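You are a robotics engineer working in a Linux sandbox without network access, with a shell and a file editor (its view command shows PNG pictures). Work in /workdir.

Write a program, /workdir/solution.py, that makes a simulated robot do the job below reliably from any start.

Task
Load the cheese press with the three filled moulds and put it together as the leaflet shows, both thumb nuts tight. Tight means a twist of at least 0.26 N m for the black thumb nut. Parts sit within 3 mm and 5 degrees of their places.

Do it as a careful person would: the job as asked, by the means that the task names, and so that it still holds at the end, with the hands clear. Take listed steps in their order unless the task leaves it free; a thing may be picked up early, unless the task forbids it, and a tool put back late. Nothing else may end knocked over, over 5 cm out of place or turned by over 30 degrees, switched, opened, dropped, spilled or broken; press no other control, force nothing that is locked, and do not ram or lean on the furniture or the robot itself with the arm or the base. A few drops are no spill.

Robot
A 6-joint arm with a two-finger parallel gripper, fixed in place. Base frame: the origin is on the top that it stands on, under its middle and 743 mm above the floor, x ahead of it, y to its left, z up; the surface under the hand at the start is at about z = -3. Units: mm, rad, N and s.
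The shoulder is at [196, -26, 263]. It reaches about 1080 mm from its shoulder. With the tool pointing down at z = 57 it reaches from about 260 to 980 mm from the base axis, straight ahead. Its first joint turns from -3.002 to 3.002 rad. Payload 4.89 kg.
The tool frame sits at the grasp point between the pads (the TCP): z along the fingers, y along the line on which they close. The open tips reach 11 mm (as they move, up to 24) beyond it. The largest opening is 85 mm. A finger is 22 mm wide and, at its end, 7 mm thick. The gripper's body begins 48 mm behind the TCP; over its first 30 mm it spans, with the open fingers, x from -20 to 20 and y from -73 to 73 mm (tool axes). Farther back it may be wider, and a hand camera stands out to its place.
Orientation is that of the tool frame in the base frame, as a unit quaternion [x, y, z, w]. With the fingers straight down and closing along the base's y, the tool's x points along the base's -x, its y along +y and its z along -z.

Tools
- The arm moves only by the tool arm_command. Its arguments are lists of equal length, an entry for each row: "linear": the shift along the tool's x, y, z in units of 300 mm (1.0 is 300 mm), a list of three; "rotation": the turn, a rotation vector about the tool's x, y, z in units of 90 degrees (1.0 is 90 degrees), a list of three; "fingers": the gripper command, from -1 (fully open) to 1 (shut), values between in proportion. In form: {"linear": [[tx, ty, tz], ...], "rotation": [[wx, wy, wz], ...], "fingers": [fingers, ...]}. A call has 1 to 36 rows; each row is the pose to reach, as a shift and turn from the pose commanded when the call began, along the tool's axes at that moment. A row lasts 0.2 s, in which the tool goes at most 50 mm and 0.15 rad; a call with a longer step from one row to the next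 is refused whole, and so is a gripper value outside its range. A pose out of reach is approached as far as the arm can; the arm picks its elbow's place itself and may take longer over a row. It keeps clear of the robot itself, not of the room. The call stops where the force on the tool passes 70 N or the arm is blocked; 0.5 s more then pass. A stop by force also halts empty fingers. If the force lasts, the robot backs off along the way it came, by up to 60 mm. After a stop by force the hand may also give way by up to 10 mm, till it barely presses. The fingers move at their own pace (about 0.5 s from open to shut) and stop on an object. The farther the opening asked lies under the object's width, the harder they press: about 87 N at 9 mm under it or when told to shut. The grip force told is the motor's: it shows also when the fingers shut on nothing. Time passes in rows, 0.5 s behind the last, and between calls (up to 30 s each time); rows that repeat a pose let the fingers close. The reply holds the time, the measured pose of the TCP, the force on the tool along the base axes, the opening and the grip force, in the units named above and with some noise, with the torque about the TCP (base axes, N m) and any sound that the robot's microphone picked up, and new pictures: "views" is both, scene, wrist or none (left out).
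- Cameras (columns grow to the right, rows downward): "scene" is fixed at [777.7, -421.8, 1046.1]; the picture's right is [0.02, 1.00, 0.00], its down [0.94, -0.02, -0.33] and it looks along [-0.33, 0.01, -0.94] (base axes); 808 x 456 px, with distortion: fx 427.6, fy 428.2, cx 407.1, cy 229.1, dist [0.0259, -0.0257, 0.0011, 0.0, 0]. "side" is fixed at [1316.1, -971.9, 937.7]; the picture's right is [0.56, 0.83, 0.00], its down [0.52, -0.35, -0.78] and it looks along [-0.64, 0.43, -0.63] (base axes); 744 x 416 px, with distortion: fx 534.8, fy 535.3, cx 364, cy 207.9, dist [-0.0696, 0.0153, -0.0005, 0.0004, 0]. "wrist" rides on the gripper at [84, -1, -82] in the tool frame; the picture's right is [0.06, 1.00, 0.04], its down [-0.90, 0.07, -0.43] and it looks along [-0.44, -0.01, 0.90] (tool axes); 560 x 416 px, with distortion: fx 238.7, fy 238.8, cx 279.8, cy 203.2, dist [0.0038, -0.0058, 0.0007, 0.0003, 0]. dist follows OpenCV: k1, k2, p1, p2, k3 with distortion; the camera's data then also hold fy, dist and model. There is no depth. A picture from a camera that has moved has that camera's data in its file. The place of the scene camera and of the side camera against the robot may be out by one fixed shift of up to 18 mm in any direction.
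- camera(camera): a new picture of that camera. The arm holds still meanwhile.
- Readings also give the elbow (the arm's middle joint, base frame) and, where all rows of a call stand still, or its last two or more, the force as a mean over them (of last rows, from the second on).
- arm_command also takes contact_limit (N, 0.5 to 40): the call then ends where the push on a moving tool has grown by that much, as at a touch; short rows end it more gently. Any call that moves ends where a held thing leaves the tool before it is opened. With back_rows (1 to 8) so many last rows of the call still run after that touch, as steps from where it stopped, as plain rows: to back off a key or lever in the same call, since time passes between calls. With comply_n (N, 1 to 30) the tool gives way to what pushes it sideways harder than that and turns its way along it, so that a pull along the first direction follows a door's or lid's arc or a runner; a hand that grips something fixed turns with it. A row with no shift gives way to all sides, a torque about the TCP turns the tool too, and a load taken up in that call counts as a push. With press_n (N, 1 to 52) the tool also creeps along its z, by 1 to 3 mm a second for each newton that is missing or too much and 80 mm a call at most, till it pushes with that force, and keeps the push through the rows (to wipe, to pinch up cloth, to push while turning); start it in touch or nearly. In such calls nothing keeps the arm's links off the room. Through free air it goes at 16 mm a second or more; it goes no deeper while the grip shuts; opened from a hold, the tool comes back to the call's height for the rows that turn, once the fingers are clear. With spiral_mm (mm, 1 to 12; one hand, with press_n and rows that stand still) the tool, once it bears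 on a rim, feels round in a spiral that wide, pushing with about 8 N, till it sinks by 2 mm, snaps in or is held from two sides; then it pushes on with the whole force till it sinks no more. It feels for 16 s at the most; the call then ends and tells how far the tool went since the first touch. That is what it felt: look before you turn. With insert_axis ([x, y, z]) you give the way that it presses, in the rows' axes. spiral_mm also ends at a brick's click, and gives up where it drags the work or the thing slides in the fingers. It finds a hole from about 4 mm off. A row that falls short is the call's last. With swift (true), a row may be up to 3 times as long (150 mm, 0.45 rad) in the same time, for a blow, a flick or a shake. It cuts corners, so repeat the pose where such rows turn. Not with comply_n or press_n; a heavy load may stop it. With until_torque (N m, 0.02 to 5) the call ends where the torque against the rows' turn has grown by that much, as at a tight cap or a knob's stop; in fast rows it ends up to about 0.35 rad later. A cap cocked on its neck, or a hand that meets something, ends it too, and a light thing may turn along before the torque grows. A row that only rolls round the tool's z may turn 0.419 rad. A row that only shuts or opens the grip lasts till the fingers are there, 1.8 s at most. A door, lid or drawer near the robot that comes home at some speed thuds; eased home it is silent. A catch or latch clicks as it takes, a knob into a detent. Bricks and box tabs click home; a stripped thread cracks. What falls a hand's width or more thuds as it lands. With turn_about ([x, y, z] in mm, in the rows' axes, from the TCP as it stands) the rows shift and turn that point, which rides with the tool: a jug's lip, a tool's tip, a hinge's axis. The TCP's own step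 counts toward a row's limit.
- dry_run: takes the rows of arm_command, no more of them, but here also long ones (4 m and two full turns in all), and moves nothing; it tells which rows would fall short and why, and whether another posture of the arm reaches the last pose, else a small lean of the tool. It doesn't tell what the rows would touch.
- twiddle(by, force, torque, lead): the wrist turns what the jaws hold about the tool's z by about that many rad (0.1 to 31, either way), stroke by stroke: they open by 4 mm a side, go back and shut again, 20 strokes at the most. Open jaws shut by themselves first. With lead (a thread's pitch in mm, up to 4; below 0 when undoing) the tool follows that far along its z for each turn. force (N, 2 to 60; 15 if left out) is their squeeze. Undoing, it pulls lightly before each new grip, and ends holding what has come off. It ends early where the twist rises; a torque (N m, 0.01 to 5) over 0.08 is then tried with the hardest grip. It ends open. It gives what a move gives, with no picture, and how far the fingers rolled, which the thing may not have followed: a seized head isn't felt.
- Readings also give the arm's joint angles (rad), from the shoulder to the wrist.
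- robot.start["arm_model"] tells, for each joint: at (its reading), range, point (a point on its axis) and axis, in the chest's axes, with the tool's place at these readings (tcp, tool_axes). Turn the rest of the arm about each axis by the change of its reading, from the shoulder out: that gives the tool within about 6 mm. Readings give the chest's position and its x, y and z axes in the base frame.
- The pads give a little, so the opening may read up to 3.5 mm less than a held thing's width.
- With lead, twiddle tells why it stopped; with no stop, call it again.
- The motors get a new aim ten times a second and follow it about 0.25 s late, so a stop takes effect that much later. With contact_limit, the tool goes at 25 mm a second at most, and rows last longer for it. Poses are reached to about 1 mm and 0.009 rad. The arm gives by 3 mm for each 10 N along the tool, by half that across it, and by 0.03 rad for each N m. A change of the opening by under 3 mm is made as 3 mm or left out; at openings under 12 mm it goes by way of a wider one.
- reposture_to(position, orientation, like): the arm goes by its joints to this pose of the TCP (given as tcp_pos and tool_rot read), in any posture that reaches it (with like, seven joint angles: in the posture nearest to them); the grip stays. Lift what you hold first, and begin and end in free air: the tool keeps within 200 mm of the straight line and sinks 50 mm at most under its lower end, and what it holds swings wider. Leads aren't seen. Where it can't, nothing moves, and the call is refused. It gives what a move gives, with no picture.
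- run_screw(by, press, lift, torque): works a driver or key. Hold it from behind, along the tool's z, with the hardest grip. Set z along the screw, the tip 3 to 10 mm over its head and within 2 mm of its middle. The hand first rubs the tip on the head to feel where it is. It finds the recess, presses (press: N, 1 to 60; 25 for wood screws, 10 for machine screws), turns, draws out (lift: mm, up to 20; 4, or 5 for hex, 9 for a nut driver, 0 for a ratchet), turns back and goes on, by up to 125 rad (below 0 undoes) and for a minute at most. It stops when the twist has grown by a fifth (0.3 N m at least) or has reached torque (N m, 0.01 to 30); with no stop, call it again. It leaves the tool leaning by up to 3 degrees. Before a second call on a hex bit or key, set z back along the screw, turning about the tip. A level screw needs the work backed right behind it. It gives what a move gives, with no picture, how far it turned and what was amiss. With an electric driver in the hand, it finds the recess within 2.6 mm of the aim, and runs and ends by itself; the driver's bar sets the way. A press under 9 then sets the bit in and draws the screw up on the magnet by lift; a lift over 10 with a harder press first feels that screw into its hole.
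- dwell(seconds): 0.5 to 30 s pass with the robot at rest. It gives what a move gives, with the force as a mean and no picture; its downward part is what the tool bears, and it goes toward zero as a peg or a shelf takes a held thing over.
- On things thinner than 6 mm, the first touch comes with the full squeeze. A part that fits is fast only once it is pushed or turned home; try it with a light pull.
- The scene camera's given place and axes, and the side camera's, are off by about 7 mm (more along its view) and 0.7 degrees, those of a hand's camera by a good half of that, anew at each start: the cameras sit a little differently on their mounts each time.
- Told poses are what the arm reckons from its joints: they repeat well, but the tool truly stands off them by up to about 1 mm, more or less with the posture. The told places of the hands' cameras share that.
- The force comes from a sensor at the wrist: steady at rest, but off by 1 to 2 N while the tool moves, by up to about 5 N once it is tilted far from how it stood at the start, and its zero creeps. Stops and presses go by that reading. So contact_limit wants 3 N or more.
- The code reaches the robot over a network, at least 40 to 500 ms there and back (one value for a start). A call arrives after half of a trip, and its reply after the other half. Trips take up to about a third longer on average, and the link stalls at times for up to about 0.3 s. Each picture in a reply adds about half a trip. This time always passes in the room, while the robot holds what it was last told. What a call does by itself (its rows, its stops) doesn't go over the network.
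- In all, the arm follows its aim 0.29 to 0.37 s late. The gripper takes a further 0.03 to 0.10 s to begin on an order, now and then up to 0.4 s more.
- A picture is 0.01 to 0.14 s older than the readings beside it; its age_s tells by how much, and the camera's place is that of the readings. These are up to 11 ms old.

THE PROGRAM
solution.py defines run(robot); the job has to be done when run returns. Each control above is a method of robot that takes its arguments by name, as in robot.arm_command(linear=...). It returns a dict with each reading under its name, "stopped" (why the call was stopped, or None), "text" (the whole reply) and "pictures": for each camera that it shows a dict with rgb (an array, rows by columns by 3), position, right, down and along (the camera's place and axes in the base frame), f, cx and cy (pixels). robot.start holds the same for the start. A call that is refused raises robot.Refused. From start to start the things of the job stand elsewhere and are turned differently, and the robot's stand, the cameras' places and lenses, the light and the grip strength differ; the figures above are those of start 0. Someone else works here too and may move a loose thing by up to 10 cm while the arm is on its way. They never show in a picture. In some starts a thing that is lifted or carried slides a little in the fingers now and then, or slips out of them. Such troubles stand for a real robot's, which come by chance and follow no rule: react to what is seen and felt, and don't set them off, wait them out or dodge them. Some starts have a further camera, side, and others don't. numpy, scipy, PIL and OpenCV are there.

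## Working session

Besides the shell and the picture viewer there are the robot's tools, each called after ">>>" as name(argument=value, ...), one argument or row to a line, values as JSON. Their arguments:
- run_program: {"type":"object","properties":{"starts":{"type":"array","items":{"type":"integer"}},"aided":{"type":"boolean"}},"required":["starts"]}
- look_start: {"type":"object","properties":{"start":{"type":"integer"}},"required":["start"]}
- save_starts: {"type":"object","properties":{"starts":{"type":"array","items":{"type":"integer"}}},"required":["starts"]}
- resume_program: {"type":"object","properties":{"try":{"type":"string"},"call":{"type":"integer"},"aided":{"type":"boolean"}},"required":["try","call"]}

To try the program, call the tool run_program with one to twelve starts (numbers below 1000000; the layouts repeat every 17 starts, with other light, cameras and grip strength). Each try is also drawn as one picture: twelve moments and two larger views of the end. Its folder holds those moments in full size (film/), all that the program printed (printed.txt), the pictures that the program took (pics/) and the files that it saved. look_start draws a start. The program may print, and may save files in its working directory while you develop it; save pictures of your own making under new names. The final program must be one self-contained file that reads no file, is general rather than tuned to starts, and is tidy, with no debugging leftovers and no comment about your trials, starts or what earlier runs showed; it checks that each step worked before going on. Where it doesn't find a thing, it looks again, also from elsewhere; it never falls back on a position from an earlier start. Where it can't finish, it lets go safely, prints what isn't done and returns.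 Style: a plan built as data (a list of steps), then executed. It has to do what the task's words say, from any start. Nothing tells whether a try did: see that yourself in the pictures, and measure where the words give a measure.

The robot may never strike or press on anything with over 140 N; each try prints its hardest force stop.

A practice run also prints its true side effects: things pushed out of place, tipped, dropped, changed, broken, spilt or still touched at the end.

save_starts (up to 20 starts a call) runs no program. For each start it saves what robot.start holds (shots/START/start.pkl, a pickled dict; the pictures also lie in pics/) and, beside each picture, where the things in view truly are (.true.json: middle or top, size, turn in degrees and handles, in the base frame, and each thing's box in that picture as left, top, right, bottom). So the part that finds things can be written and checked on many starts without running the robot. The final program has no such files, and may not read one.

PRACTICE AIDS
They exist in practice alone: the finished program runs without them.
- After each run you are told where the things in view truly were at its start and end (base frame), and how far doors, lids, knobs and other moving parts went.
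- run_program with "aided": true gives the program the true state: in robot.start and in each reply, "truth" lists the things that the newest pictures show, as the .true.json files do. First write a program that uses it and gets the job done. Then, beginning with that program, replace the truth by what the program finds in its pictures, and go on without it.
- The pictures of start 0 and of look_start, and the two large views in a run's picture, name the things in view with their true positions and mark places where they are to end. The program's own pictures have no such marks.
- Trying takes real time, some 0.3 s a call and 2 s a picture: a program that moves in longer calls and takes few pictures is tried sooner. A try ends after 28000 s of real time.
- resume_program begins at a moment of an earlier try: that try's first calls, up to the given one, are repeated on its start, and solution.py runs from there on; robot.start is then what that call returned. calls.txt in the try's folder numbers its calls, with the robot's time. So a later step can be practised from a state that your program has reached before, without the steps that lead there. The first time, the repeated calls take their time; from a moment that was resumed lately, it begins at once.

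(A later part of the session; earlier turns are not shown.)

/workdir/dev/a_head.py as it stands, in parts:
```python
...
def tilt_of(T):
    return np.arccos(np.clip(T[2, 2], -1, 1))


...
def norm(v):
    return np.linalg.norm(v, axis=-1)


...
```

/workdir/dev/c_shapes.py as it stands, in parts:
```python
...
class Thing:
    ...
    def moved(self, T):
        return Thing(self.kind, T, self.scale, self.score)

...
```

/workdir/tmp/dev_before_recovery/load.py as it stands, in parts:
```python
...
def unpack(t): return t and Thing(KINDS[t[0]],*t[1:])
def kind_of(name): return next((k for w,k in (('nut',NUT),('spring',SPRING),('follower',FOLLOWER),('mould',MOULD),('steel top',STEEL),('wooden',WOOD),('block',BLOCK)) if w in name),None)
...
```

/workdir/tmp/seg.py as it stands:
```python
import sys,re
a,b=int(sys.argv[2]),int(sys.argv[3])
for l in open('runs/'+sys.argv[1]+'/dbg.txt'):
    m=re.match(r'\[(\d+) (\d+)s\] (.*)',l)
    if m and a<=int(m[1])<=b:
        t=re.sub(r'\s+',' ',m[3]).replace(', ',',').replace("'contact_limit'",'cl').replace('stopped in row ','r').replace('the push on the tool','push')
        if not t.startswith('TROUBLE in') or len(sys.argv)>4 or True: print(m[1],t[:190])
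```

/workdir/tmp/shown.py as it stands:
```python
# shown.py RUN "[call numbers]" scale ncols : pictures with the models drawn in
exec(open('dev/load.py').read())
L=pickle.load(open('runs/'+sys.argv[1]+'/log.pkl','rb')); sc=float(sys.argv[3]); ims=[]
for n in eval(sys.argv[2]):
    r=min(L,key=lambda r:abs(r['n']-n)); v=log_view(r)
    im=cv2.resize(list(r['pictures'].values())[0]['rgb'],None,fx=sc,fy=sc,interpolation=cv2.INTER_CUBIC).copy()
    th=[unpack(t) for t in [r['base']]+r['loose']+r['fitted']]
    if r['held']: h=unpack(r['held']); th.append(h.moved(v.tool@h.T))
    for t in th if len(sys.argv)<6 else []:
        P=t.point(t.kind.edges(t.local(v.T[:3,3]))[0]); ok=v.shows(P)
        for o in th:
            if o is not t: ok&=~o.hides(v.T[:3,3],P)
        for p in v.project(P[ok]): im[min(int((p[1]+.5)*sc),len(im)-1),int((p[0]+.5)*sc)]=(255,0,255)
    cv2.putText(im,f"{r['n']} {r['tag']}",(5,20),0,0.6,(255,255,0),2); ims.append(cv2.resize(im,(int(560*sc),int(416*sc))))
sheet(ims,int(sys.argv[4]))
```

```bash
cd /workdir && python3 tmp/seg.py 019_start12 376 476 | grep -v "grip " | cut -c1-170 | head -120
```

```text
376  shows reach_for spring 0.62
377  . 2 [844.4,227.4,31.7] roll -0.143 F [0.3,-1.0,-0.1] M [0.13,0.02,0.0] o 18.8 25.8 
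379  . 6 [844.2,227.4,96.8] roll -0.143 F [-0.2,-0.8,-0.4] M [0.12,-0.01,-0.02] o 18.8 25.5 
380  hold True 
380 held spring [-0.1 -0. 38.8] yaw -165.1 tilt 179.9 sc 0.84 seen d [-0.11 0. -0.1 ] r [ 0. 0.01 -0. ] sc 0.59
381  . 18 [794.1,65.7,140.0] roll 0.457 F [-0.8,-0.2,-0.1] M [0.05,-0.09,-0.02] o 13.6 0.1 STOP INJECTED: the held thing left the tool ['heard: thud']
381 TROUBLE in travel the arm was stopped on its way (INJECTED: the held thing left the tool)
381 TROUBLE in line_up the arm was stopped on its way (INJECTED: the held thing left the tool)
381 TROUBLE in seat the arm was stopped on its way (INJECTED: the held thing left the tool)
381 TROUBLE in fit the arm was stopped on its way (INJECTED: the held thing left the tool)
382  . 2 [794.1,65.7,140.0] roll 0.457 F [-0.6,-0.2,0.2] M [0.05,-0.07,-0.02] o 23.6 0.1 ['heard: thud,thud,thud,thud']
383  . 3 [793.9,65.7,185.2] roll 0.457 F [-0.5,-0.9,0.1] M [0.15,-0.08,-0.02] o 23.6 0.1 
384  . 17 [796.2,15.2,330.1] roll -1.751 F [-0.1,-0.6,-0.1] M [0.1,-0.01,-0.05] o 84.8 0.0 
385 suspects [794.27 65.61 117.21] [([788.0,90.0,32.0],0.63),([794.0,108.0,6.0],0.14)]
386  . 7 [808.3,67.8,102.5] roll -2.395 F [-0.9,-1.0,0.6] M [0.16,-0.12,-0.03] o 84.8 0.2 
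388  . 13 [766.2,69.3,102.6] roll -0.82 F [-0.8,-0.5,0.7] M [0.1,-0.1,-0.03] o 84.8 0.1 
390  . 13 [768.7,111.9,102.0] roll 0.808 F [-0.6,-0.7,0.0] M [0.12,-0.1,-0.02] o 84.8 0.0 
392  . 13 [810.8,110.3,102.6] roll 2.377 F [-1.0,-0.4,-0.2] M [0.08,-0.14,-0.03] o 84.8 0.0 
393 inspect hunt spring [788.3 89.6 16.4] yaw 0.0 tilt 0.0 sc 0.63 -> spring [785.6 95.4 1.9] yaw -40.0 tilt 1.7 sc 0.81 TRUE off [ 0.6 -1.1 0.9] [('tilt',0)]
394  . 9 [786.0,115.6,329.8] roll 1.386 F [-0.1,-1.2,-0.8] M [0.2,-0.02,-0.01] o 84.8 0.1 
395 suspects [794.27 65.61 117.21] [([785.0,99.0,32.0],0.64),([788.0,78.0,6.0],0.18)]
396  . 13 [839.9,107.1,330.0] roll -0.173 F [-0.2,-0.3,-0.4] M [0.06,-0.01,-0.01] o 84.8 0.0 
397 suspects [889.52 114.51 -6.98] [([785.0,94.0,32.0],0.72),([797.0,100.0,6.0],0.22)]
398  . 8 [540.2,104.0,329.4] roll -0.276 F [0.4,-0.7,0.3] M [0.11,0.06,-0.01] o 84.8 0.2 
399 suspects [589.52 114.51 -6.98] [([773.0,94.0,32.0],0.58),([803.0,106.0,6.0],0.33)]
400  . 17 [823.2,83.2,75.5] roll -2.391 F [-0.3,0.1,0.2] M [-0.01,-0.04,-0.01] o 84.8 0.0 
402  . 13 [781.0,85.2,76.8] roll -0.822 F [0.0,-1.1,0.4] M [0.2,0.0,-0.03] o 84.8 0.1 
404  . 13 [781.8,127.8,76.6] roll 0.808 F [-0.8,-1.1,0.0] M [0.17,-0.12,-0.02] o 84.8 0.1 
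406  . 13 [824.7,125.9,76.7] roll 2.377 F [-0.9,-0.3,-0.1] M [0.05,-0.13,-0.03] o 84.8 0.1 
407 inspect hunt spring [802.5 121.5 6.4] yaw 0.0 tilt 90.0 sc 0.33 -> spring [785.5 95.3 2. ] yaw -0.0 tilt 2.0 sc 0.79 TRUE off [ 0.5 -1.2 1. ] [('tilt',0)]
408  . 17 [841.0,-175.3,329.7] roll -0.171 F [-0.4,1.1,-0.4] M [-0.14,-0.06,-0.03] o 84.8 0.0 
409 suspects [ 889.52 -185.49 -6.98] []
410  . 8 [541.9,-168.9,330.3] roll -0.269 F [-0.4,-0.5,1.1] M [0.1,-0.06,-0.03] o 84.8 0.1 
411 suspects [ 589.52 -185.49 -6.98] []
412  . 15 [826.4,383.3,330.2] roll -0.155 F [-0.3,-1.2,0.2] M [0.18,-0.04,-0.02] o 84.8 0.1 
413 suspects [889.52 414.51 -6.98] []
414  . 8 [911.0,85.9,329.9] roll -0.155 F [-0.6,-0.6,0.0] M [0.11,-0.06,-0.03] o 84.8 0.1 
415 suspects [1189.52 114.51 -6.98] []
416  . 12 [549.9,383.7,330.2] roll -0.216 F [-0.1,-0.2,0.2] M [0.06,-0.01,-0.03] o 84.8 0.0 
417 suspects [589.52 414.51 -6.98] []
417 suspects [1189.52 -185.49 -6.98] []
418  . 20 [799.3,-432.6,330.2] roll -0.157 F [0.1,-0.4,0.2] M [0.04,0.03,-0.01] o 84.8 0.1 
419 suspects [ 889.52 -485.49 -6.98] []
420  . 7 [552.5,-451.5,330.1] roll -0.206 F [0.0,-0.6,1.1] M [0.14,0.01,-0.01] o 84.8 0.1 
421 suspects [ 589.52 -485.49 -6.98] []
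422  . 21 [265.1,370.8,329.6] roll -0.323 F [-0.3,-1.3,0.9] M [0.22,-0.04,-0.03] o 84.8 0.1 
423 suspects [289.52 414.51 -6.98] []
423 TROUBLE in travel there is no way to a pose
423 TROUBLE in suspects there is no way to a pose
423 TROUBLE in approach there is no way to a pose
423 TROUBLE in fit there is no way to a pose
424  . 2 [265.4,371.3,329.7] roll -0.323 F [-0.2,-1.1,0.9] M [0.18,-0.03,-0.04] o 84.8 0.2 
425  . 3 [265.4,371.4,375.3] roll -0.323 F [-0.5,-0.4,-0.6] M [0.09,-0.06,-0.03] o 84.8 0.1 
426  . 18 [829.1,119.7,186.5] roll -0.545 F [-0.6,-0.6,0.8] M [0.1,-0.1,-0.02] o 84.8 0.0 
427 scan + ['spring [786.6 97. -3. ] yaw 0.0 tilt 0.0 sc 0.84','steel bar [804.6 38.6 13.1] yaw 145.9 tilt 1.4 sc 0.80','thumb nut [916.5 20.4 -3.5] yaw 30.0 tilt 0.0 sc 
428  . 4 [786.4,97.1,100.5] roll -0.578 F [-0.3,-1.3,0.5] M [0.19,-0.04,-0.01] o 84.8 0.1 
429  shows close_in spring 0.83
429 approach spring [785.9 96.7 1.9] yaw 0.0 tilt 0.0 sc 0.83
430  . 4 [786.2,96.9,73.6] roll -0.579 F [-0.3,-0.8,0.4] M [0.14,-0.06,-0.02] o 37.2 0.0 
431  shows reach_for spring 0.79
432  . 13 {cl: 6} [786.1,96.8,40.8] roll -0.578 F [-0.7,-0.2,-0.2] M [0.07,-0.1,-0.03] o 37.2 0.1 
433  shows reach_for spring 0.67
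434  . 2 [786.0,96.9,40.9] roll -0.578 F [0.0,-0.5,0.5] M [0.09,0.0,-0.03] o 18.8 26.0 
436  . 6 [785.7,97.1,105.8] roll -0.578 F [-1.1,-0.7,-0.2] M [0.12,-0.15,-0.04] o 18.8 25.9 
437  hold True 
437 held spring [ 0.3 0. 39.1] yaw -149.8 tilt 179.9 sc 0.83 seen d [0.2 0. 0.16] r [ 0. -0.02 0. ] sc 0.66
438  . 17 [702.8,-231.0,219.4] roll -1.735 F [-0.2,-0.1,-0.2] M [0.04,-0.01,-0.05] o 18.8 26.4 
439  hold True 
439  base True d [0.13 0.1 0. ] r [0. 0. 0.09] sc 0.00 [0.56,0.57]
440  . 3 [703.0,-230.9,206.3] roll -1.735 F [-0.3,-0.6,0.3] M [0.11,-0.05,-0.03] o 18.8 25.7 
441  . 15 {cl: 5} [703.1,-230.6,192.0] roll -1.735 F [-0.1,-0.4,0.6] M [0.08,0.0,-0.02] o 18.8 25.4 
442  . 12 {cl: 10} [703.1,-230.6,157.6] roll -1.735 F [-0.4,-0.3,0.2] M [0.07,-0.04,-0.01] o 18.8 25.8 
443  . 21 {cl: 7} [703.2,-230.4,146.8] roll -1.735 F [-0.8,-1.5,2.1] M [0.25,-0.08,-0.04] o 18.8 25.6 STOP r16: the force on the tool changed by as much as was asked 
443 lowered True spring [ 0.28 -0.04 -0.53] F [-0.8 -1.5 2.1]
444  . 2 [703.1,-230.6,146.0] roll -1.735 F [-0.4,-0.3,0.2] M [0.07,-0.06,-0.03] o 28.8 0.1 
445  . 3 [703.2,-230.7,191.5] roll -1.735 F [-0.8,-0.7,-0.1] M [0.1,-0.12,-0.06] o 28.8 0.0 
446  base True d [0.02 0. 0. ] r [0. 0. 0.11] sc 0.00 [0.51,0.51]
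446  sits True d [ 0.21 -0.09 -0.03] r [0. 0. 0.] sc 0.56
446 === STEP fit spring 122.0 real 992
447  . 6 [569.8,-230.9,329.7] roll -1.834 F [0.0,-0.6,0.3] M [0.13,0.01,-0.05] o 85.2 0.1 
448 suspects [ 589.67 -185.38 -6.98] [([692.0,-236.0,122.0],0.25)]
449  . 23 [602.4,-137.6,329.4] roll 1.346 F [-0.1,-0.8,0.6] M [0.12,0.0,-0.03] o 85.2 0.1 
450 suspects [ 589.67 -185.38 -6.98] [([695.0,-221.0,122.0],0.23)]
451  . 12 [542.7,-169.0,329.9] roll -0.264 F [0.1,-0.3,-0.1] M [0.08,0.02,0.01] o 85.2 0.2 
452 suspects [ 589.67 -185.38 -6.98] [([692.0,-230.0,122.0],0.19)]
453  . 8 [552.4,-452.0,329.7] roll -0.201 F [-0.1,-0.6,0.0] M [0.11,0.0,-0.03] o 85.2 0.1 
454 suspects [ 589.67 -485.38 -6.98] []
455  . 10 [840.9,-173.4,330.4] roll -0.168 F [-0.8,-1.6,0.9] M [0.24,-0.13,-0.04] o 85.2 0.1 
456 suspects [ 889.67 -185.38 -6.98] []
457  . 11 [540.5,104.2,330.0] roll -0.278 F [-1.2,-1.5,0.0] M [0.25,-0.17,-0.01] o 85.2 0.1 
458 suspects [589.67 114.62 -6.98] []
459  . 15 [268.0,-440.7,330.7] roll -0.281 F [-0.9,-0.3,-0.5] M [0.08,-0.11,-0.03] o 85.2 0.0 
460 suspects [ 289.67 -485.38 -6.98] []
461  . 13 [799.3,-432.2,329.5] roll -0.154 F [-1.0,-0.7,-0.2] M [0.13,-0.14,-0.03] o 85.2 0.1 
462 suspects [ 889.67 -485.38 -6.98] []
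463  . 14 [840.2,108.2,330.5] roll -0.169 F [-0.5,-1.5,0.1] M [0.25,-0.06,-0.03] o 85.2 0.0 
464 suspects [889.67 114.62 -6.98] []
464 suspects [1189.67 -185.38 -6.98] []
465  . 21 [539.0,-710.7,330.3] roll -0.161 F [-0.9,-1.2,0.3] M [0.19,-0.13,-0.03] o 85.2 0.1 
466 suspects [ 589.67 -785.38 -6.98] []
467  . 26 [550.6,384.1,329.9] roll -0.213 F [-0.6,-0.9,0.1] M [0.14,-0.08,-0.02] o 85.2 0.1 
468 suspects [589.67 414.62 -6.98] []
469  . 12 [911.8,86.1,329.6] roll -0.155 F [-1.3,-0.3,1.3] M [0.06,-0.17,-0.01] o 85.2 0.1 
470 suspects [1189.67 114.62 -6.98] []
471  . 25 [275.6,-737.5,329.5] roll -0.173 F [-0.7,-1.0,0.1] M [0.17,-0.11,-0.05] o 85.2 0.0 
472 suspects [ 289.67 -785.38 -6.98] []
473  . 11 [682.2,-590.1,330.2] roll -0.159 F [-0.8,-0.8,0.5] M [0.12,-0.1,-0.03] o 85.2 0.0 
474 suspects [ 889.67 -785.38 -6.98] []
475  . 17 [36.0,-444.6,329.8] roll -0.274 F [0.1,-1.3,1.0] M [0.2,0.02,-0.02] o 85.2 0.1 ["out of reach,approached as far as the arm can: row 16 (row 16: the arm would me
475 TROUBLE in travel the arm was stopped on its way (None)
475 TROUBLE in suspects the arm was stopped on its way (None)
475 TROUBLE in approach the arm was stopped on its way (None)
475 TROUBLE in fit the arm was stopped on its way (None)
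476  . 2 [35.9,-444.6,329.8] roll -0.274 F [0.2,-1.1,0.8] M [0.18,0.03,-0.02] o 85.2 0.0 
```

```bash
cd /workdir && python3 tmp/seg.py 019_start6 474 625 | grep -E "inspect|shows|grip |set_down|rest|held " | cut -c1-200; python3 tmp/shown.py 019_start6 "[484,487,502,580,584,588]" 1 3
```

```text
476 set_down thumb nut [ 416.4 -130. 17.2] yaw -136.2 tilt 94.6 sc 0.73
476  grip thumb nut 19.5 lean -55 w 33 open 51 depth 23 slack 7.0
484 inspect approach thumb nut [ 416.4 -130. 17.2] yaw -136.2 tilt 94.6 sc 0.73 -> thumb nut [ 414.6 -131.7 15.9] yaw -1.1 tilt 89.2 sc 0.62 TRUE off [-0.6 0.8 1.1] [('tilt',90)]
484  grip thumb nut 13.8 lean -55 w 33 open 51 depth 22 slack 7.0
487  shows reach_for thumb nut 0.17
491  grip thumb nut 12.0 lean -55 w 33 open 51 depth 22 slack 7.0
499 inspect approach thumb nut [ 414.6 -131.7 15.9] yaw -1.1 tilt 89.2 sc 0.62 -> thumb nut [ 414.7 -131.6 16. ] yaw -0.9 tilt 89.3 sc 0.62 TRUE off [-0.5 0.8 1.1] [('tilt',90)]
499  grip thumb nut 14.8 lean -55 w 33 open 51 depth 22 slack 7.0
502  shows reach_for thumb nut 0.15
506  grip thumb nut 12.0 lean -55 w 33 open 51 depth 22 slack 7.0
514 inspect approach thumb nut [ 414.7 -131.6 16. ] yaw -0.9 tilt 89.3 sc 0.62 -> thumb nut [ 414.5 -131.8 15.9] yaw -0.6 tilt 89.5 sc 0.63 TRUE off [-0.6 0.7 1. ] [('tilt',90)]
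514  grip thumb nut 14.8 lean -55 w 33 open 51 depth 22 slack 7.0
517  shows reach_for thumb nut 0.26
519  shows reach_for thumb nut 0.21
523 held thumb nut [10.4 -0. 29.6] yaw 79.9 tilt 145.3 sc 0.63 seen d [-0.38 -0. -0.21] r [-0. 0. 0.] sc 0.42
523  rest [ 610.88 -514.31 20.86] lean 35
529 set_down thumb nut [ 607.1 -521.4 -9.5] yaw -17.8 tilt 0.0 sc 0.63
529  grip thumb nut 0.1 lean 0 w 33 open 51 depth 11 slack 4.3
529  grip thumb nut 0.1 lean 0 w 33 open 51 depth 11 slack 4.3
531  grip thumb nut 0.1 lean 0 w 33 open 51 depth 11 slack 4.3
533  shows close_in thumb nut 0.63
533  grip thumb nut 0.0 lean 0 w 33 open 51 depth 11 slack 4.3
535  shows reach_for thumb nut 0.53
537  shows reach_for thumb nut 0.46
541 held thumb nut [ 0.4 -0. 35.3] yaw 14.9 tilt 179.7 sc 0.65 seen d [-0.04 0. -0.04] r [ 0. -0. -0.] sc 0.10
542  . 31 [547.2,-487.6,210.8] roll 0.201 F [1.0,-1.0,-0.4] M [0.16,0.13,-0.01] o 28.0 0.1 STOP INJECTED: the held thing left the tool 
542 TROUBLE in travel the arm was stopped on its way (INJECTED: the held thing left the tool)
542 TROUBLE in line_up the arm was stopped on its way (INJECTED: the held thing left the tool)
542 TROUBLE in seat the arm was stopped on its way (INJECTED: the held thing left the tool)
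542 TROUBLE in fit the arm was stopped on its way (INJECTED: the held thing left the tool)
554 inspect hunt thumb nut [ 589. -487.3 43.7] yaw 0.0 tilt 180.0 sc 0.73 -> thumb nut [ 599.4 -481.6 15.2] yaw 6.7 tilt 179.3 sc 0.78 TRUE off [-0.7 -0.5 0.7] [('tilt',180)]
554  grip thumb nut 174.3 lean 30 w 15 open 33 depth 10 slack 2.5
562 inspect approach thumb nut [ 599.4 -481.6 15.2] yaw 6.7 tilt 179.3 sc 0.78 -> thumb nut [ 599.3 -481.6 15.2] yaw 6.1 tilt 179.0 sc 0.76 TRUE off [-0.7 -0.4 0.6] [('tilt',180)]
562  grip thumb nut 174.5 lean 30 w 15 open 33 depth 10 slack 2.5
565  shows reach_for thumb nut 0.5
567  shows reach_for thumb nut 0.43
571 held thumb nut [-1.7 0. 17.8] yaw -78.8 tilt 29.0 sc 0.76 seen d [0.13 0.01 0.11] r [-0. -0.01 0. ] sc 0.41
571  rest [ 570.73 -420.2 21.63] lean -56
577 set_down thumb nut [ 571. -434.6 8.7] yaw -1.0 tilt 95.0 sc 0.76
577  grip thumb nut 35.9 lean 30 w 33 open 45 depth 26 slack 7.0
585 inspect approach thumb nut [ 571. -434.6 8.7] yaw -1.0 tilt 95.0 sc 0.76 -> thumb nut [ 569.1 -448.5 -19.8] yaw -10.7 tilt 3.1 sc 0.38 TRUE off [ -2.4 -0.8 -15.3] [('tilt',90)]
585  grip thumb nut 0.0 lean 0 w 33 open 51 depth 11 slack 4.3
588  shows reach_for thumb nut 0.1
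592  grip thumb nut 0.0 lean 0 w 33 open 51 depth 11 slack 4.3
600 inspect approach thumb nut [ 570.2 -449.1 -19.9] yaw -10.7 tilt 0.0 sc 0.38 -> thumb nut [ 569.3 -445.8 -15.9] yaw -66.4 tilt 14.9 sc 0.37 TRUE off [ -1.5 -0.6 -11.8] [('tilt',90)]
600  grip thumb nut 0.0 lean 13 w 33 open 51 depth 11 slack 4.3
603  shows reach_for thumb nut 0.13
607  grip thumb nut 0.0 lean 13 w 33 open 51 depth 11 slack 4.3
615 inspect approach thumb nut [ 569.3 -445.8 -15.9] yaw -66.4 tilt 14.9 sc 0.37 -> thumb nut [ 571.2 -436. 8.1] yaw 0.9 tilt 89.9 sc 0.51 TRUE off [-0.6 0.5 1.2] [('tilt',90)]
615  grip thumb nut 30.5 lean 30 w 33 open 51 depth 26 slack 7.0
619  shows reach_for thumb nut 0.43
621  shows reach_for thumb nut 0.61
625 held thumb nut [-15.4 -0. 23.8] yaw -95.7 tilt 120.1 sc 0.51 seen d [0.14 0. 0.11] r [-0. -0. 0.] sc 0.43
625  rest [ 434.85 -247.94 25.4 ] lean -52
```

View /workdir/tmp/o.png

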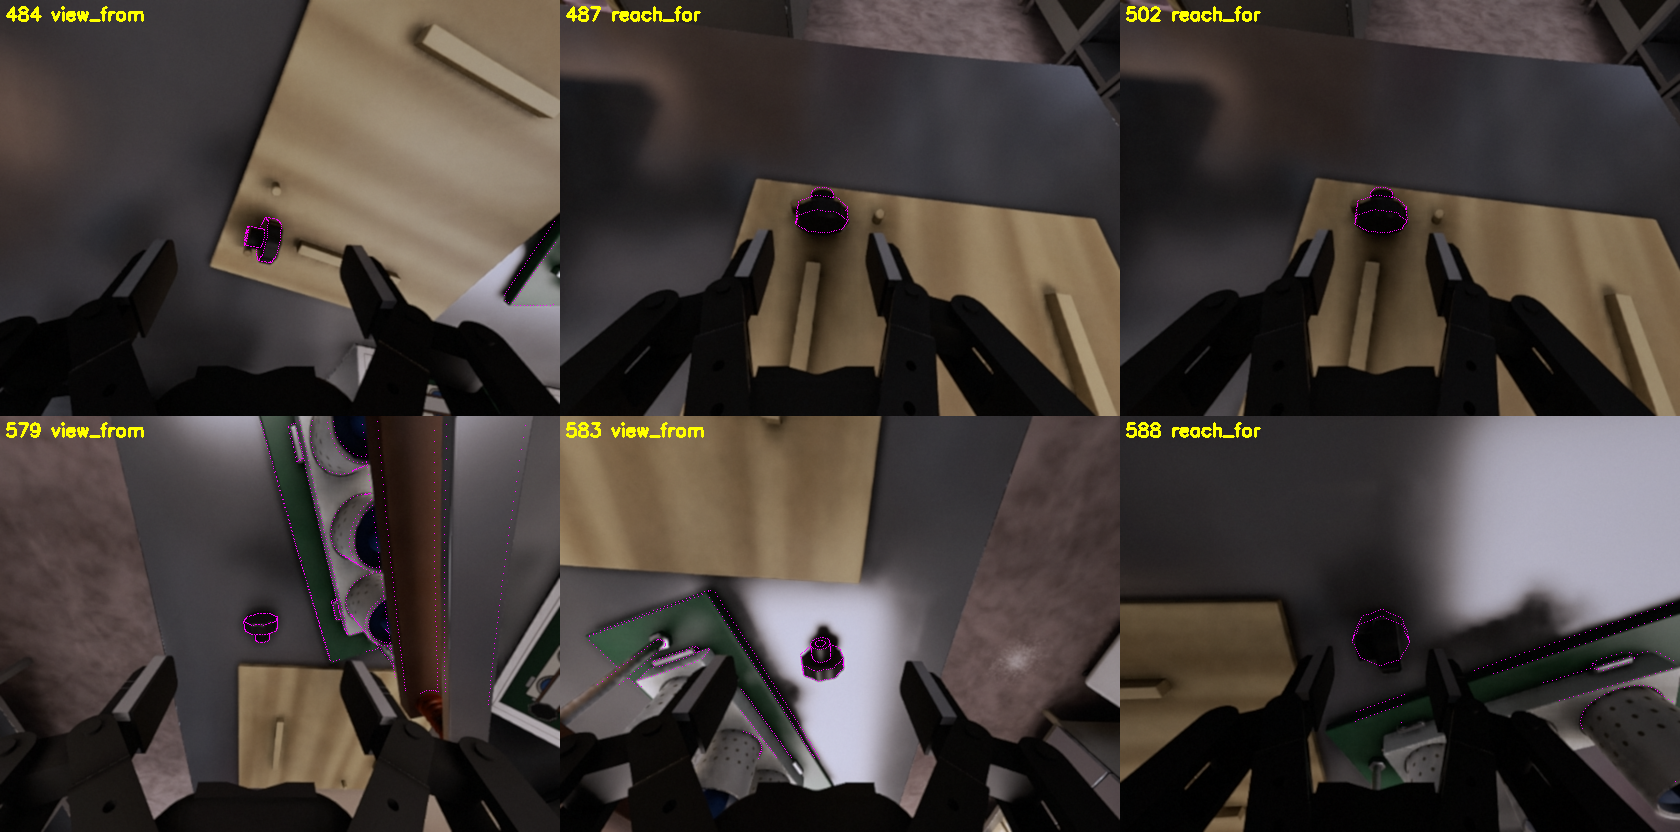

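```bash
cd /workdir && python3 tmp/seg.py 019_start9 588 700 | grep -E "inspect|shows|grip |set_down|rest|held |suspects|STOP" | cut -c1-220; python3 tmp/shown.py 019_start9 "[594,641,643,645,649,665]" 1 3; grep -h "shows" runs/019_*/dbg.txt runs/017_*/dbg.txt | python3 -c "
import sys,collections,numpy as np
d=collections.defaultdict(list)
for l in sys.stdin:
    w=l.split(); d[' '.join(w[3:-1])].append(float(w[-1]))
for k,v in sorted(d.items()): print(k,len(v),np.sort(v)[:6],np.median(v))"
```

```text
591 held steel bar [ 0.1 -0. 20.5] yaw -0.0 tilt 180.0 sc 0.66 seen d [-0.14 -0.01 0.07] r [-0. -0.06 -0. ] sc 0.75
592  . 18 [534.4,-145.0,180.6] roll -0.358 F [-0.3,0.2,-0.1] M [-0.01,-0.02,0.0] o 11.6 0.1 STOP INJECTED: the held thing left the tool 
592 TROUBLE in travel the arm was stopped on its way (INJECTED: the held thing left the tool)
592 TROUBLE in line_up the arm was stopped on its way (INJECTED: the held thing left the tool)
592 TROUBLE in seat the arm was stopped on its way (INJECTED: the held thing left the tool)
592 TROUBLE in fit the arm was stopped on its way (INJECTED: the held thing left the tool)
596 suspects [ 534.35 -144.95 163.13] [([539.0,-359.0,76.0],0.29),([405.0,-104.0,5.0],0.28),([483.0,-377.0,121.0],0.28),([524.0,-364.0,5.0],0.27),([540.0,-233.0,31.0],0.27)]
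598 suspects [ 534.35 -144.95 163.13] [([508.0,-415.0,121.0],0.32),([544.0,-214.0,31.0],0.32),([408.0,-104.0,5.0],0.32),([485.0,-100.0,5.0],0.32),([549.0,-368.0,5.0],0.3)]
600 suspects [ 502.71 -125.82 -2.03] [([521.0,42.0,5.0],0.28),([517.0,-216.0,5.0],0.28),([503.0,35.0,31.0],0.28),([491.0,-204.0,31.0],0.27),([490.0,-206.0,5.0],0.27)]
602 suspects [ 802.71 -125.82 -2.03] [([829.0,111.0,31.0],0.28),([690.0,-101.0,5.0],0.24),([590.0,-230.0,5.0],0.23),([790.0,-38.0,5.0],0.23),([833.0,-51.0,31.0],0.23)]
604 suspects [ 502.71 -425.82 -2.03] [([476.0,-456.0,31.0],0.36),([532.0,-411.0,121.0],0.33),([512.0,-401.0,121.0],0.3),([490.0,-442.0,121.0],0.29),([294.0,-470.0,31.0],0.29)]
612 inspect hunt steel bar [ 475.9 -456.5 28. ] yaw 151.1 tilt 0.0 sc 0.36 -> steel bar [ 472.6 -459.1 6.9] yaw 151.5 tilt 2.7 sc 0.45 TRUE off [ -69.3 -370.9 -17.1] [('tilt',90)]
612  grip steel bar 644.0 lean 0 w 22 open 40 depth 5 slack 2.0
612  grip steel bar 644.0 lean 0 w 22 open 40 depth 5 slack 2.0
616 suspects [ 472.6 -459.06 6.91] [([419.0,-590.0,5.0],0.35),([406.0,-583.0,31.0],0.32),([298.0,-300.0,31.0],0.3),([445.0,-489.0,76.0],0.29),([283.0,-455.0,31.0],0.29)]
624 inspect hunt steel bar [ 419.4 -589.9 2. ] yaw 161.8 tilt 0.0 sc 0.35 -> None TRUE off [-122.6 -501.9 -22. ] [('tilt',90)]
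626 suspects [ 472.6 -459.06 6.91] [([308.0,-536.0,31.0],0.32),([377.0,-487.0,121.0],0.3),([557.0,-420.0,76.0],0.3),([308.0,-472.0,31.0],0.3),([295.0,-451.0,31.0],0.28)]
628 suspects [ 502.71 -425.82 -2.03] [([476.0,-456.0,31.0],0.36),([539.0,-417.0,121.0],0.31),([512.0,-401.0,121.0],0.31),([490.0,-442.0,121.0],0.29),([288.0,-449.0,31.0],0.29)]
636 inspect hunt steel bar [ 475.9 -456.4 28. ] yaw 151.1 tilt 0.0 sc 0.36 -> steel bar [ 472.8 -456.9 3.2] yaw 150.9 tilt 12.7 sc 0.50 TRUE off [ -69.6 -369.4 -20.9] [('tilt',90)]
636  grip steel bar 452.4 lean -1 w 22 open 29 depth 5 slack 2.0
644 inspect approach steel bar [ 472.8 -456.9 3.2] yaw 150.9 tilt 12.7 sc 0.50 -> steel bar [ 473.6 -454.9 1.2] yaw 151.4 tilt 25.9 sc 0.61 TRUE off [ -69.1 -368.1 -23.1] [('tilt',90)]
644  grip steel bar 216.3 lean -4 w 22 open 34 depth 5 slack 2.0
648  shows reach_for steel bar 0.84
649  . 9 {cl: 6} [445.0,-459.8,38.8] roll 2.351 F [1.3,-1.2,2.4] M [0.12,0.14,0.07] o 34.3 0.6 STOP r5: the force on the tool changed by as much as was asked 
653  grip steel bar 280.5 lean -4 w 22 open 34 depth 5 slack 2.0
661 inspect approach steel bar [ 473.6 -454.9 1.2] yaw 151.4 tilt 25.9 sc 0.61 -> steel bar [ 481.8 -455.2 -2. ] yaw 151.2 tilt 37.5 sc 0.73 TRUE off [ -61.1 -368.8 -26.6] [('tilt',90)]
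661  grip steel bar 489.6 lean 1 w 22 open 29 depth 5 slack 2.0
664  shows reach_for steel bar 0.49
665  . 9 {cl: 6} [469.5,-477.1,31.0] roll -0.876 F [0.6,-0.9,1.4] M [0.01,0.14,0.07] o 29.2 0.0 STOP r5: the force on the tool changed by as much as was asked 
669  grip steel bar 533.1 lean 1 w 22 open 29 depth 5 slack 2.0
677 inspect approach steel bar [ 481.8 -455.2 -2. ] yaw 151.2 tilt 37.5 sc 0.73 -> steel bar [ 478.7 -458.7 -14.4] yaw 153.2 tilt 48.9 sc 0.54 TRUE off [ -64.2 -372.8 -39.4] [('tilt',90)]
677  grip steel bar 1316.8 lean 0 w 22 open 29 depth 5 slack 2.0
680  shows reach_for steel bar 0.07
684  grip steel bar 1316.7 lean 0 w 22 open 29 depth 5 slack 2.0
692 inspect approach steel bar [ 478.7 -458.7 -14.4] yaw 153.2 tilt 48.9 sc 0.54 -> steel bar [ 475.9 -449.3 -2.3] yaw 151.6 tilt 48.6 sc 0.66 TRUE off [ -67.2 -363.3 -27.3] [('tilt',90)]
692  grip steel bar 844.2 lean 0 w 22 open 29 depth 5 slack 2.0
695  shows reach_for steel bar 0.18
699  grip steel bar 842.8 lean 0 w 22 open 29 depth 5 slack 2.0
approach drip block 9 [0.89 0.89 0.91 0.91 0.91 0.92] 0.91
approach follower 22 [0.65 0.66 0.67 0.7  0.71 0.72] 0.75
approach mould 25 [0.67 0.68 0.71 0.72 0.73 0.73] 0.77
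approach spring 10 [0.79 0.81 0.83 0.84 0.86 0.86] 0.86
approach steel bar 4 [0.68 0.71 0.73 0.83] 0.72
approach thumb nut 8 [0.64 0.66 0.81 0.83 0.83 0.84] 0.83
approach wooden bar 8 [0.57 0.61 0.66 0.73 0.75 0.76] 0.74
close_in drip block 14 [0.89 0.9  0.91 0.91 0.91 0.92] 0.92
close_in follower 38 [0.65 0.69 0.7  0.71 0.71 0.72] 0.78
close_in mould 44 [0.63 0.66 0.71 0.71 0.74 0.74] 0.795
close_in spring 31 [0.79 0.8  0.81 0.82 0.83 0.83] 0.86
close_in steel bar 10 [0.6  0.64 0.68 0.74 0.75 0.78] 0.765
close_in thumb nut 25 [0.5  0.55 0.59 0.59 0.6  0.63] 0.71
close_in wooden bar 12 [0.55 0.55 0.59 0.63 0.66 0.72] 0.725
reach_for drip block 46 [0.78 0.82 0.82 0.83 0.83 0.83] 0.87
reach_for follower 133 [0.07 0.29 0.41 0.43 0.5  0.5 ] 0.67
reach_for mould 158 [0.41 0.43 0.45 0.45 0.46 0.48] 0.685
reach_for spring 101 [0.34 0.45 0.45 0.47 0.48 0.48] 0.68
reach_for steel bar 39 [0.06 0.07 0.08 0.11 0.18 0.49] 0.72
reach_for thumb nut 97 [0.1  0.13 0.15 0.17 0.21 0.23] 0.64
reach_for wooden bar 42 [0.47 0.47 0.51 0.52 0.54 0.55] 0.68
seat drip block 8 [0.81 0.84 0.86 0.89 0.9  0.9 ] 0.895
seat follower 21 [0.17 0.25 0.28 0.29 0.3  0.32] 0.37
seat mould 23 [0.49 0.5  0.53 0.6  0.61 0.61] 0.67
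seat spring 9 [0.33 0.42 0.55 0.57 0.58 0.58] 0.58
seat steel bar 4 [0.51 0.59 0.73 0.75] 0.6599999999999999
seat wooden bar 7 [0.62 0.68 0.72 0.73 0.74 0.75] 0.73
```

View /workdir/tmp/o.png

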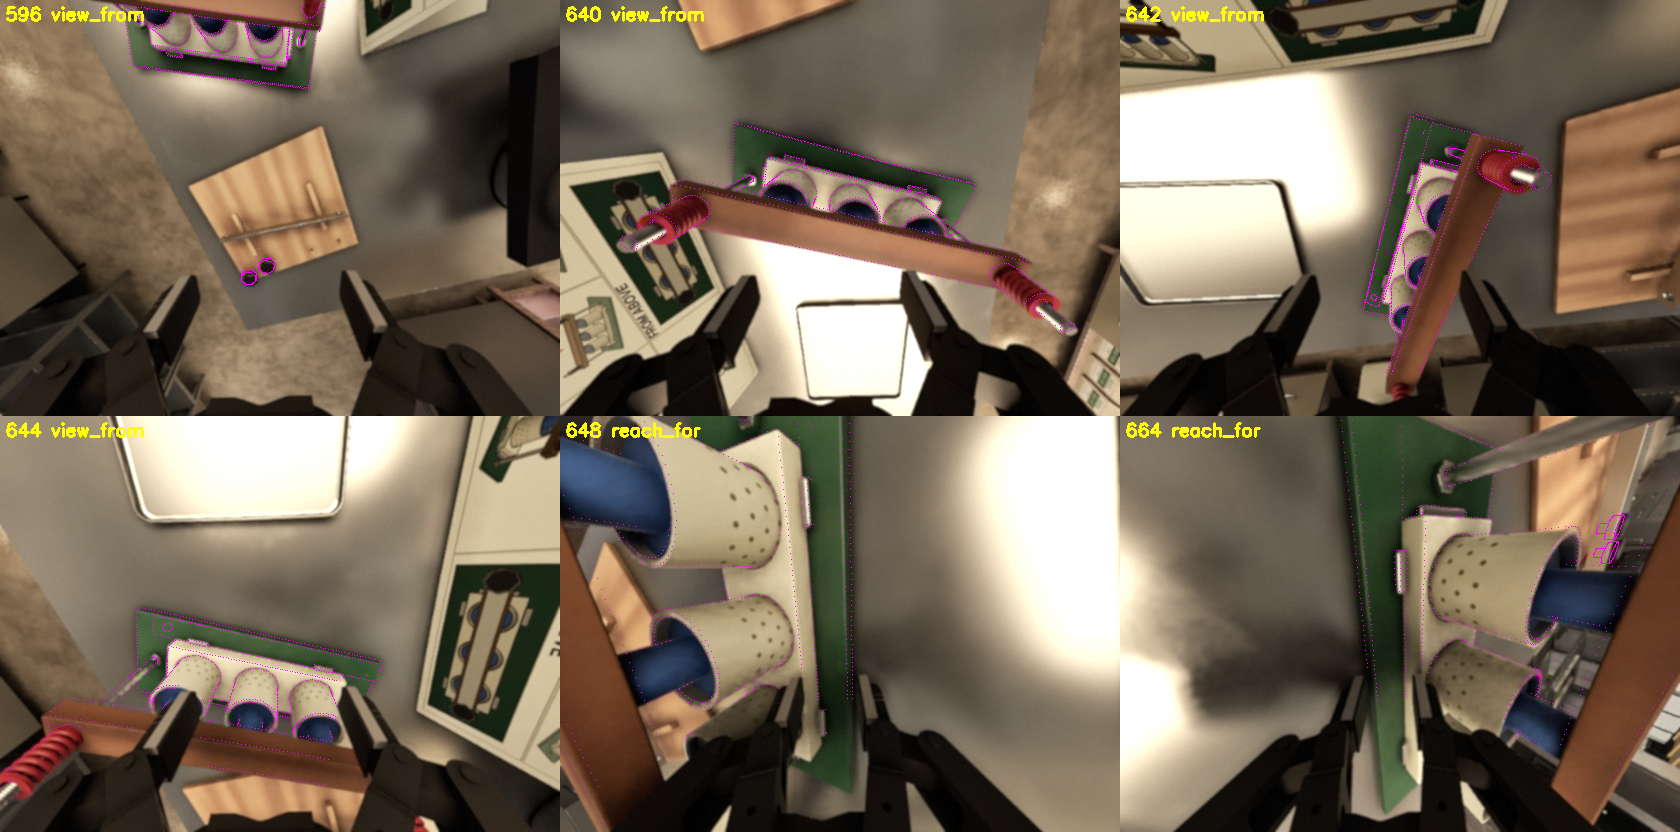

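```bash
cd /workdir && cat > tmp/slides.py <<'E'
exec(open('dev/load.py').read())
np.set_printoptions(precision=1,suppress=True,linewidth=200)
for run in sys.argv[1:]:
    L=pickle.load(open(run+'/log.pkl','rb')); txt=open(run+'/dbg.txt').read().split('\n')
    for r in L:
        if not r['held'] or not r['truth']: continue
        h=unpack(r['held']); w=h.moved(r['tool']@h.T)
        t=min((t for t in r['truth'] if kind_of(t['name']) is h.kind),key=lambda t:norm(w.middle-t['centre']),default=None)
        if not t: continue
        off=(np.array(t['centre'])-w.middle)@r['tool'][:3,:3]
        said=[l for l in txt if l.startswith(f"[{r['n']} ") and ' hold ' in l]
        if (2.6<norm(off)<40 or abs(t.get('tilt',0)-np.degrees(tilt_of(w.T)))>2.5 or said and 'SLIDE' in said[0]) and norm(off)<40:
            print(run[5:],r['n'],h.kind.name,'true-est',off,'tilt',t.get('tilt'),round(np.degrees(tilt_of(w.T))),said[0].split('hold')[1][:80] if said else '')
E
python3 tmp/slides.py runs/01[789]_* 2>&1 | cut -c1-170
```

```text
017_start0 245 steel bar true-est [ 1.8 -0.3  2.4] tilt 0 2  True 
017_start0 247 steel bar true-est [ 1.2 -0.1  2.5] tilt 2 0  True 
017_start1 198 spring true-est [ 0.1 -0.   2.8] tilt 0 0  True 
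017_start1 200 spring true-est [-0.1  0.2  2.9] tilt 0 0  True 
017_start1 202 spring true-est [-0.6  0.1  2.6] tilt 1 0  True 
017_start11 76 mould true-est [0.1 0.5 7.9] tilt 0 0  False SLIDE d [ 0.15 -0.57  6.44] r [-0.08 -1.1  -0.  ] sc 0.83
017_start11 218 spring true-est [ 0.3  0.1 12.1] tilt 0 0  False SLIDE d [ 0.47 -0.41 10.25] r [-0.   -0.58 -0.  ] sc 0.86
017_start15 58 mould true-est [0.8 0.4 2.5] tilt 0 0  True 
017_start15 161 follower true-est [ 0.  -0.2  2.7] tilt 0 0  True 
017_start3 81 mould true-est [0.9 0.2 4.8] tilt 0 0  False SLIDE d [ 0.73 -0.12  2.88] r [ 0.02 -0.74 -0.  ] sc 0.72
017_start8 96 mould true-est [ 1.1 -0.6  2.3] tilt 1 0  True 
017_start8 158 follower true-est [-1.8  1.4  1.8] tilt 0 0  True 
017_start8 313 thumb nut true-est [2.  0.8 3.6] tilt 2 0  False SLIDE d [ 0.6  -0.02  3.72] r [-0.   -0.81  0.03] sc 0.84
Traceback (most recent call last):
  File "/workdir/tmp/slides.py", line 7, in <module>
    h=unpack(r['held']); w=h.moved(r['tool']@h.T)
                                   ~~~~~~~~~^~~~
ValueError: matmul: Input operand 0 does not have enough dimensions (has 0, gufunc core with signature (n?,k),(k,m?)->(n?,m?) requires 1)
```

```bash
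cd /workdir && sed -i "s/if not r\['held'\] or/if r['tool'] is None or not r['held'] or/" tmp/slides.py && python3 tmp/slides.py runs/01[89]_* 2>&1 | cut -c1-150 | grep -vE "true-est \[ *-?[01]\.[0-9 ] +-?[01]\.[0-9 ] +2\.[0-9 ]\] tilt [01] [01]  True"; grep -h SLIDE runs/017_start1/dbg.txt
```

```text
019_start10 234 follower true-est [-0.9  0.1  3. ] tilt 0 0  True 
019_start11 64 drip block true-est [-0.1  0.9  1.6] tilt 2 0  False SLIDE d [-0.72 -0.61  3.01] r [-0.02 -2.65 -0.1 ] sc 0.92
019_start11 108 mould true-est [0.5 0.2 0.6] tilt 0 0  False SLIDE d [-0.04 -0.64 -3.07] r [0.08 0.61 0.  ] sc 0.77
019_start11 110 mould true-est [0.9 0.2 3.6] tilt 1 0  True 
019_start11 133 mould true-est [-0.8 -0.   1.6] tilt 11 11  False SLIDE d [-0.46 -0.67 -1.24] r [ 0.07 -0.39 -0.  ] sc 0.88
019_start11 438 thumb nut true-est [-0.8  0.3  3. ] tilt 2 0  True 
019_start11 454 thumb nut true-est [-0.4  0.3  1. ] tilt 3 0  True 
019_start11 456 thumb nut true-est [-0.2 -0.1  0.8] tilt 3 0  True 
019_start11 520 thumb nut true-est [-5.5 -0.1  4.3] tilt 159 152  False SLIDE d [-2.87  0.23  0.63] r [-0.   -0.49  0.  ] sc 0.73
019_start11 522 thumb nut true-est [-1.8 -0.1  3.3] tilt 97 88  True 
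019_start11 559 thumb nut true-est [1.1 0.2 0.3] tilt 90 93  True 
019_start12 110 mould true-est [ 0.3  0.2 13.2] tilt 1 0  False SLIDE d [-0.96  0.17 13.93] r [-0.01  0.54  0.  ] sc 0.75
019_start12 132 mould true-est [-0.3 -0.1  4.1] tilt 0 0  True 
019_start12 181 mould true-est [-0.1 -0.2  2.8] tilt 90 88  True 
019_start12 291 follower true-est [ 0.3 -0.6  6.2] tilt 0 0  False SLIDE d [ 0.09 -0.02  4.62] r [-0.01 -0.11 -0.  ] sc 0.76
019_start3 128 mould true-est [-0.3  0.5  0.8] tilt 90 89  False SLIDE d [-1.39 -0.08 -1.18] r [-0.   -0.37  0.  ] sc 0.92
019_start3 196 mould true-est [ 1.3 -0.4  6.4] tilt 0 0  False SLIDE d [0.07 0.15 7.31] r [-0.02 -0.31  0.  ] sc 0.78
019_start3 326 spring true-est [2.5 0.4 3.2] tilt 0 0  False SLIDE d [-0.58 -0.09  4.26] r [ 0.01 -0.2   0.  ] sc 0.89
019_start3 328 spring true-est [ 2.4 -0.1 -1.4] tilt 0 0  True 
019_start3 416 thumb nut true-est [ 0.9 -1.6 -1.8] tilt 0 0  True 
019_start3 507 thumb nut true-est [ 2.1 -0.6 -1.6] tilt 0 0  True 
019_start4 78 mould true-est [ 1.1 -0.4  3.3] tilt 0 0  True 
019_start4 122 mould true-est [-0.7  0.1  3.7] tilt 0 0  True 
019_start4 124 mould true-est [-0.4  0.7  3.9] tilt 0 0  True 
019_start4 187 follower true-est [0.2 0.1 3.3] tilt 0 0  True 
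019_start4 189 follower true-est [ 0.6 -0.4  5.9] tilt 0 0  True 
019_start4 213 follower true-est [0.5 0.3 2.7] tilt 110 109  True 
019_start4 443 thumb nut true-est [2.4 0.4 4.9] tilt 4 0  False SLIDE d [-0.41 -0.26  5.17] r [ 0.   -5.87 -0.02] sc 0.67
019_start5 81 mould true-est [-0.3 -0.2  3.2] tilt 0 0  True 
019_start5 83 mould true-est [-0.7 -0.2  3.3] tilt 0 0  True 
019_start5 247 follower true-est [-0.7  0.1  3.2] tilt 129 128  True 
019_start5 249 follower true-est [-0.8 -0.3  2.8] tilt 85 84  True 
019_start5 442 spring true-est [-0.1 -0.7  2. ] tilt 180 0  True 
019_start5 458 spring true-est [-0.2  0.   2. ] tilt 180 0  True 
019_start5 460 spring true-est [-0.1 -0.6  2.6] tilt 180 0  True 
019_start5 597 thumb nut true-est [1.  0.5 0.5] tilt 53 50  True 
019_start5 599 thumb nut true-est [0.7 0.  1.2] tilt 3 0  True 
019_start6 39 drip block true-est [-0.1 -0.3  1. ] tilt 3 0  True 
019_start6 198 follower true-est [ 0.4 -0.3  4.7] tilt 0 0  True 
019_start6 200 follower true-est [0.2 0.6 4.6] tilt 0 0  True 
019_start6 716 thumb nut true-est [-0.9 -0.  -0.5] tilt 16 0  True 
019_start6 718 thumb nut true-est [-0.6 -0.3  0.2] tilt 6 0  True 
019_start6 720 thumb nut true-est [-0.1 -0.4  0.1] tilt 6 0  True 
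019_start6 722 thumb nut true-est [-0.9  0.4  0.1] tilt 6 0  True 
019_start6 724 thumb nut true-est [-0.6  0.4 -0.2] tilt 6 0  True 
019_start7 397 spring true-est [0.6 0.1 0.9] tilt 174 6  True 
019_start7 413 spring true-est [ 0.7 -0.2 -0.8] tilt 180 0  True 
019_start7 520 steel bar true-est [ 0.2 -0.4  0.6] tilt 0 4  True 
019_start7 522 steel bar true-est [0.2 0.2 1.1] tilt 4 0  True 
019_start7 555 steel bar true-est [-1.   0.1  0.8] tilt 0 6  True 
019_start7 557 steel bar true-est [-1.1  0.3  0.4] tilt 6 0  True 
019_start9 126 mould true-est [-0.  -0.7  3. ] tilt 0 0  True 
019_start9 391 follower true-est [ 0.4 -0.1  1.1] tilt 111 108  True 
```

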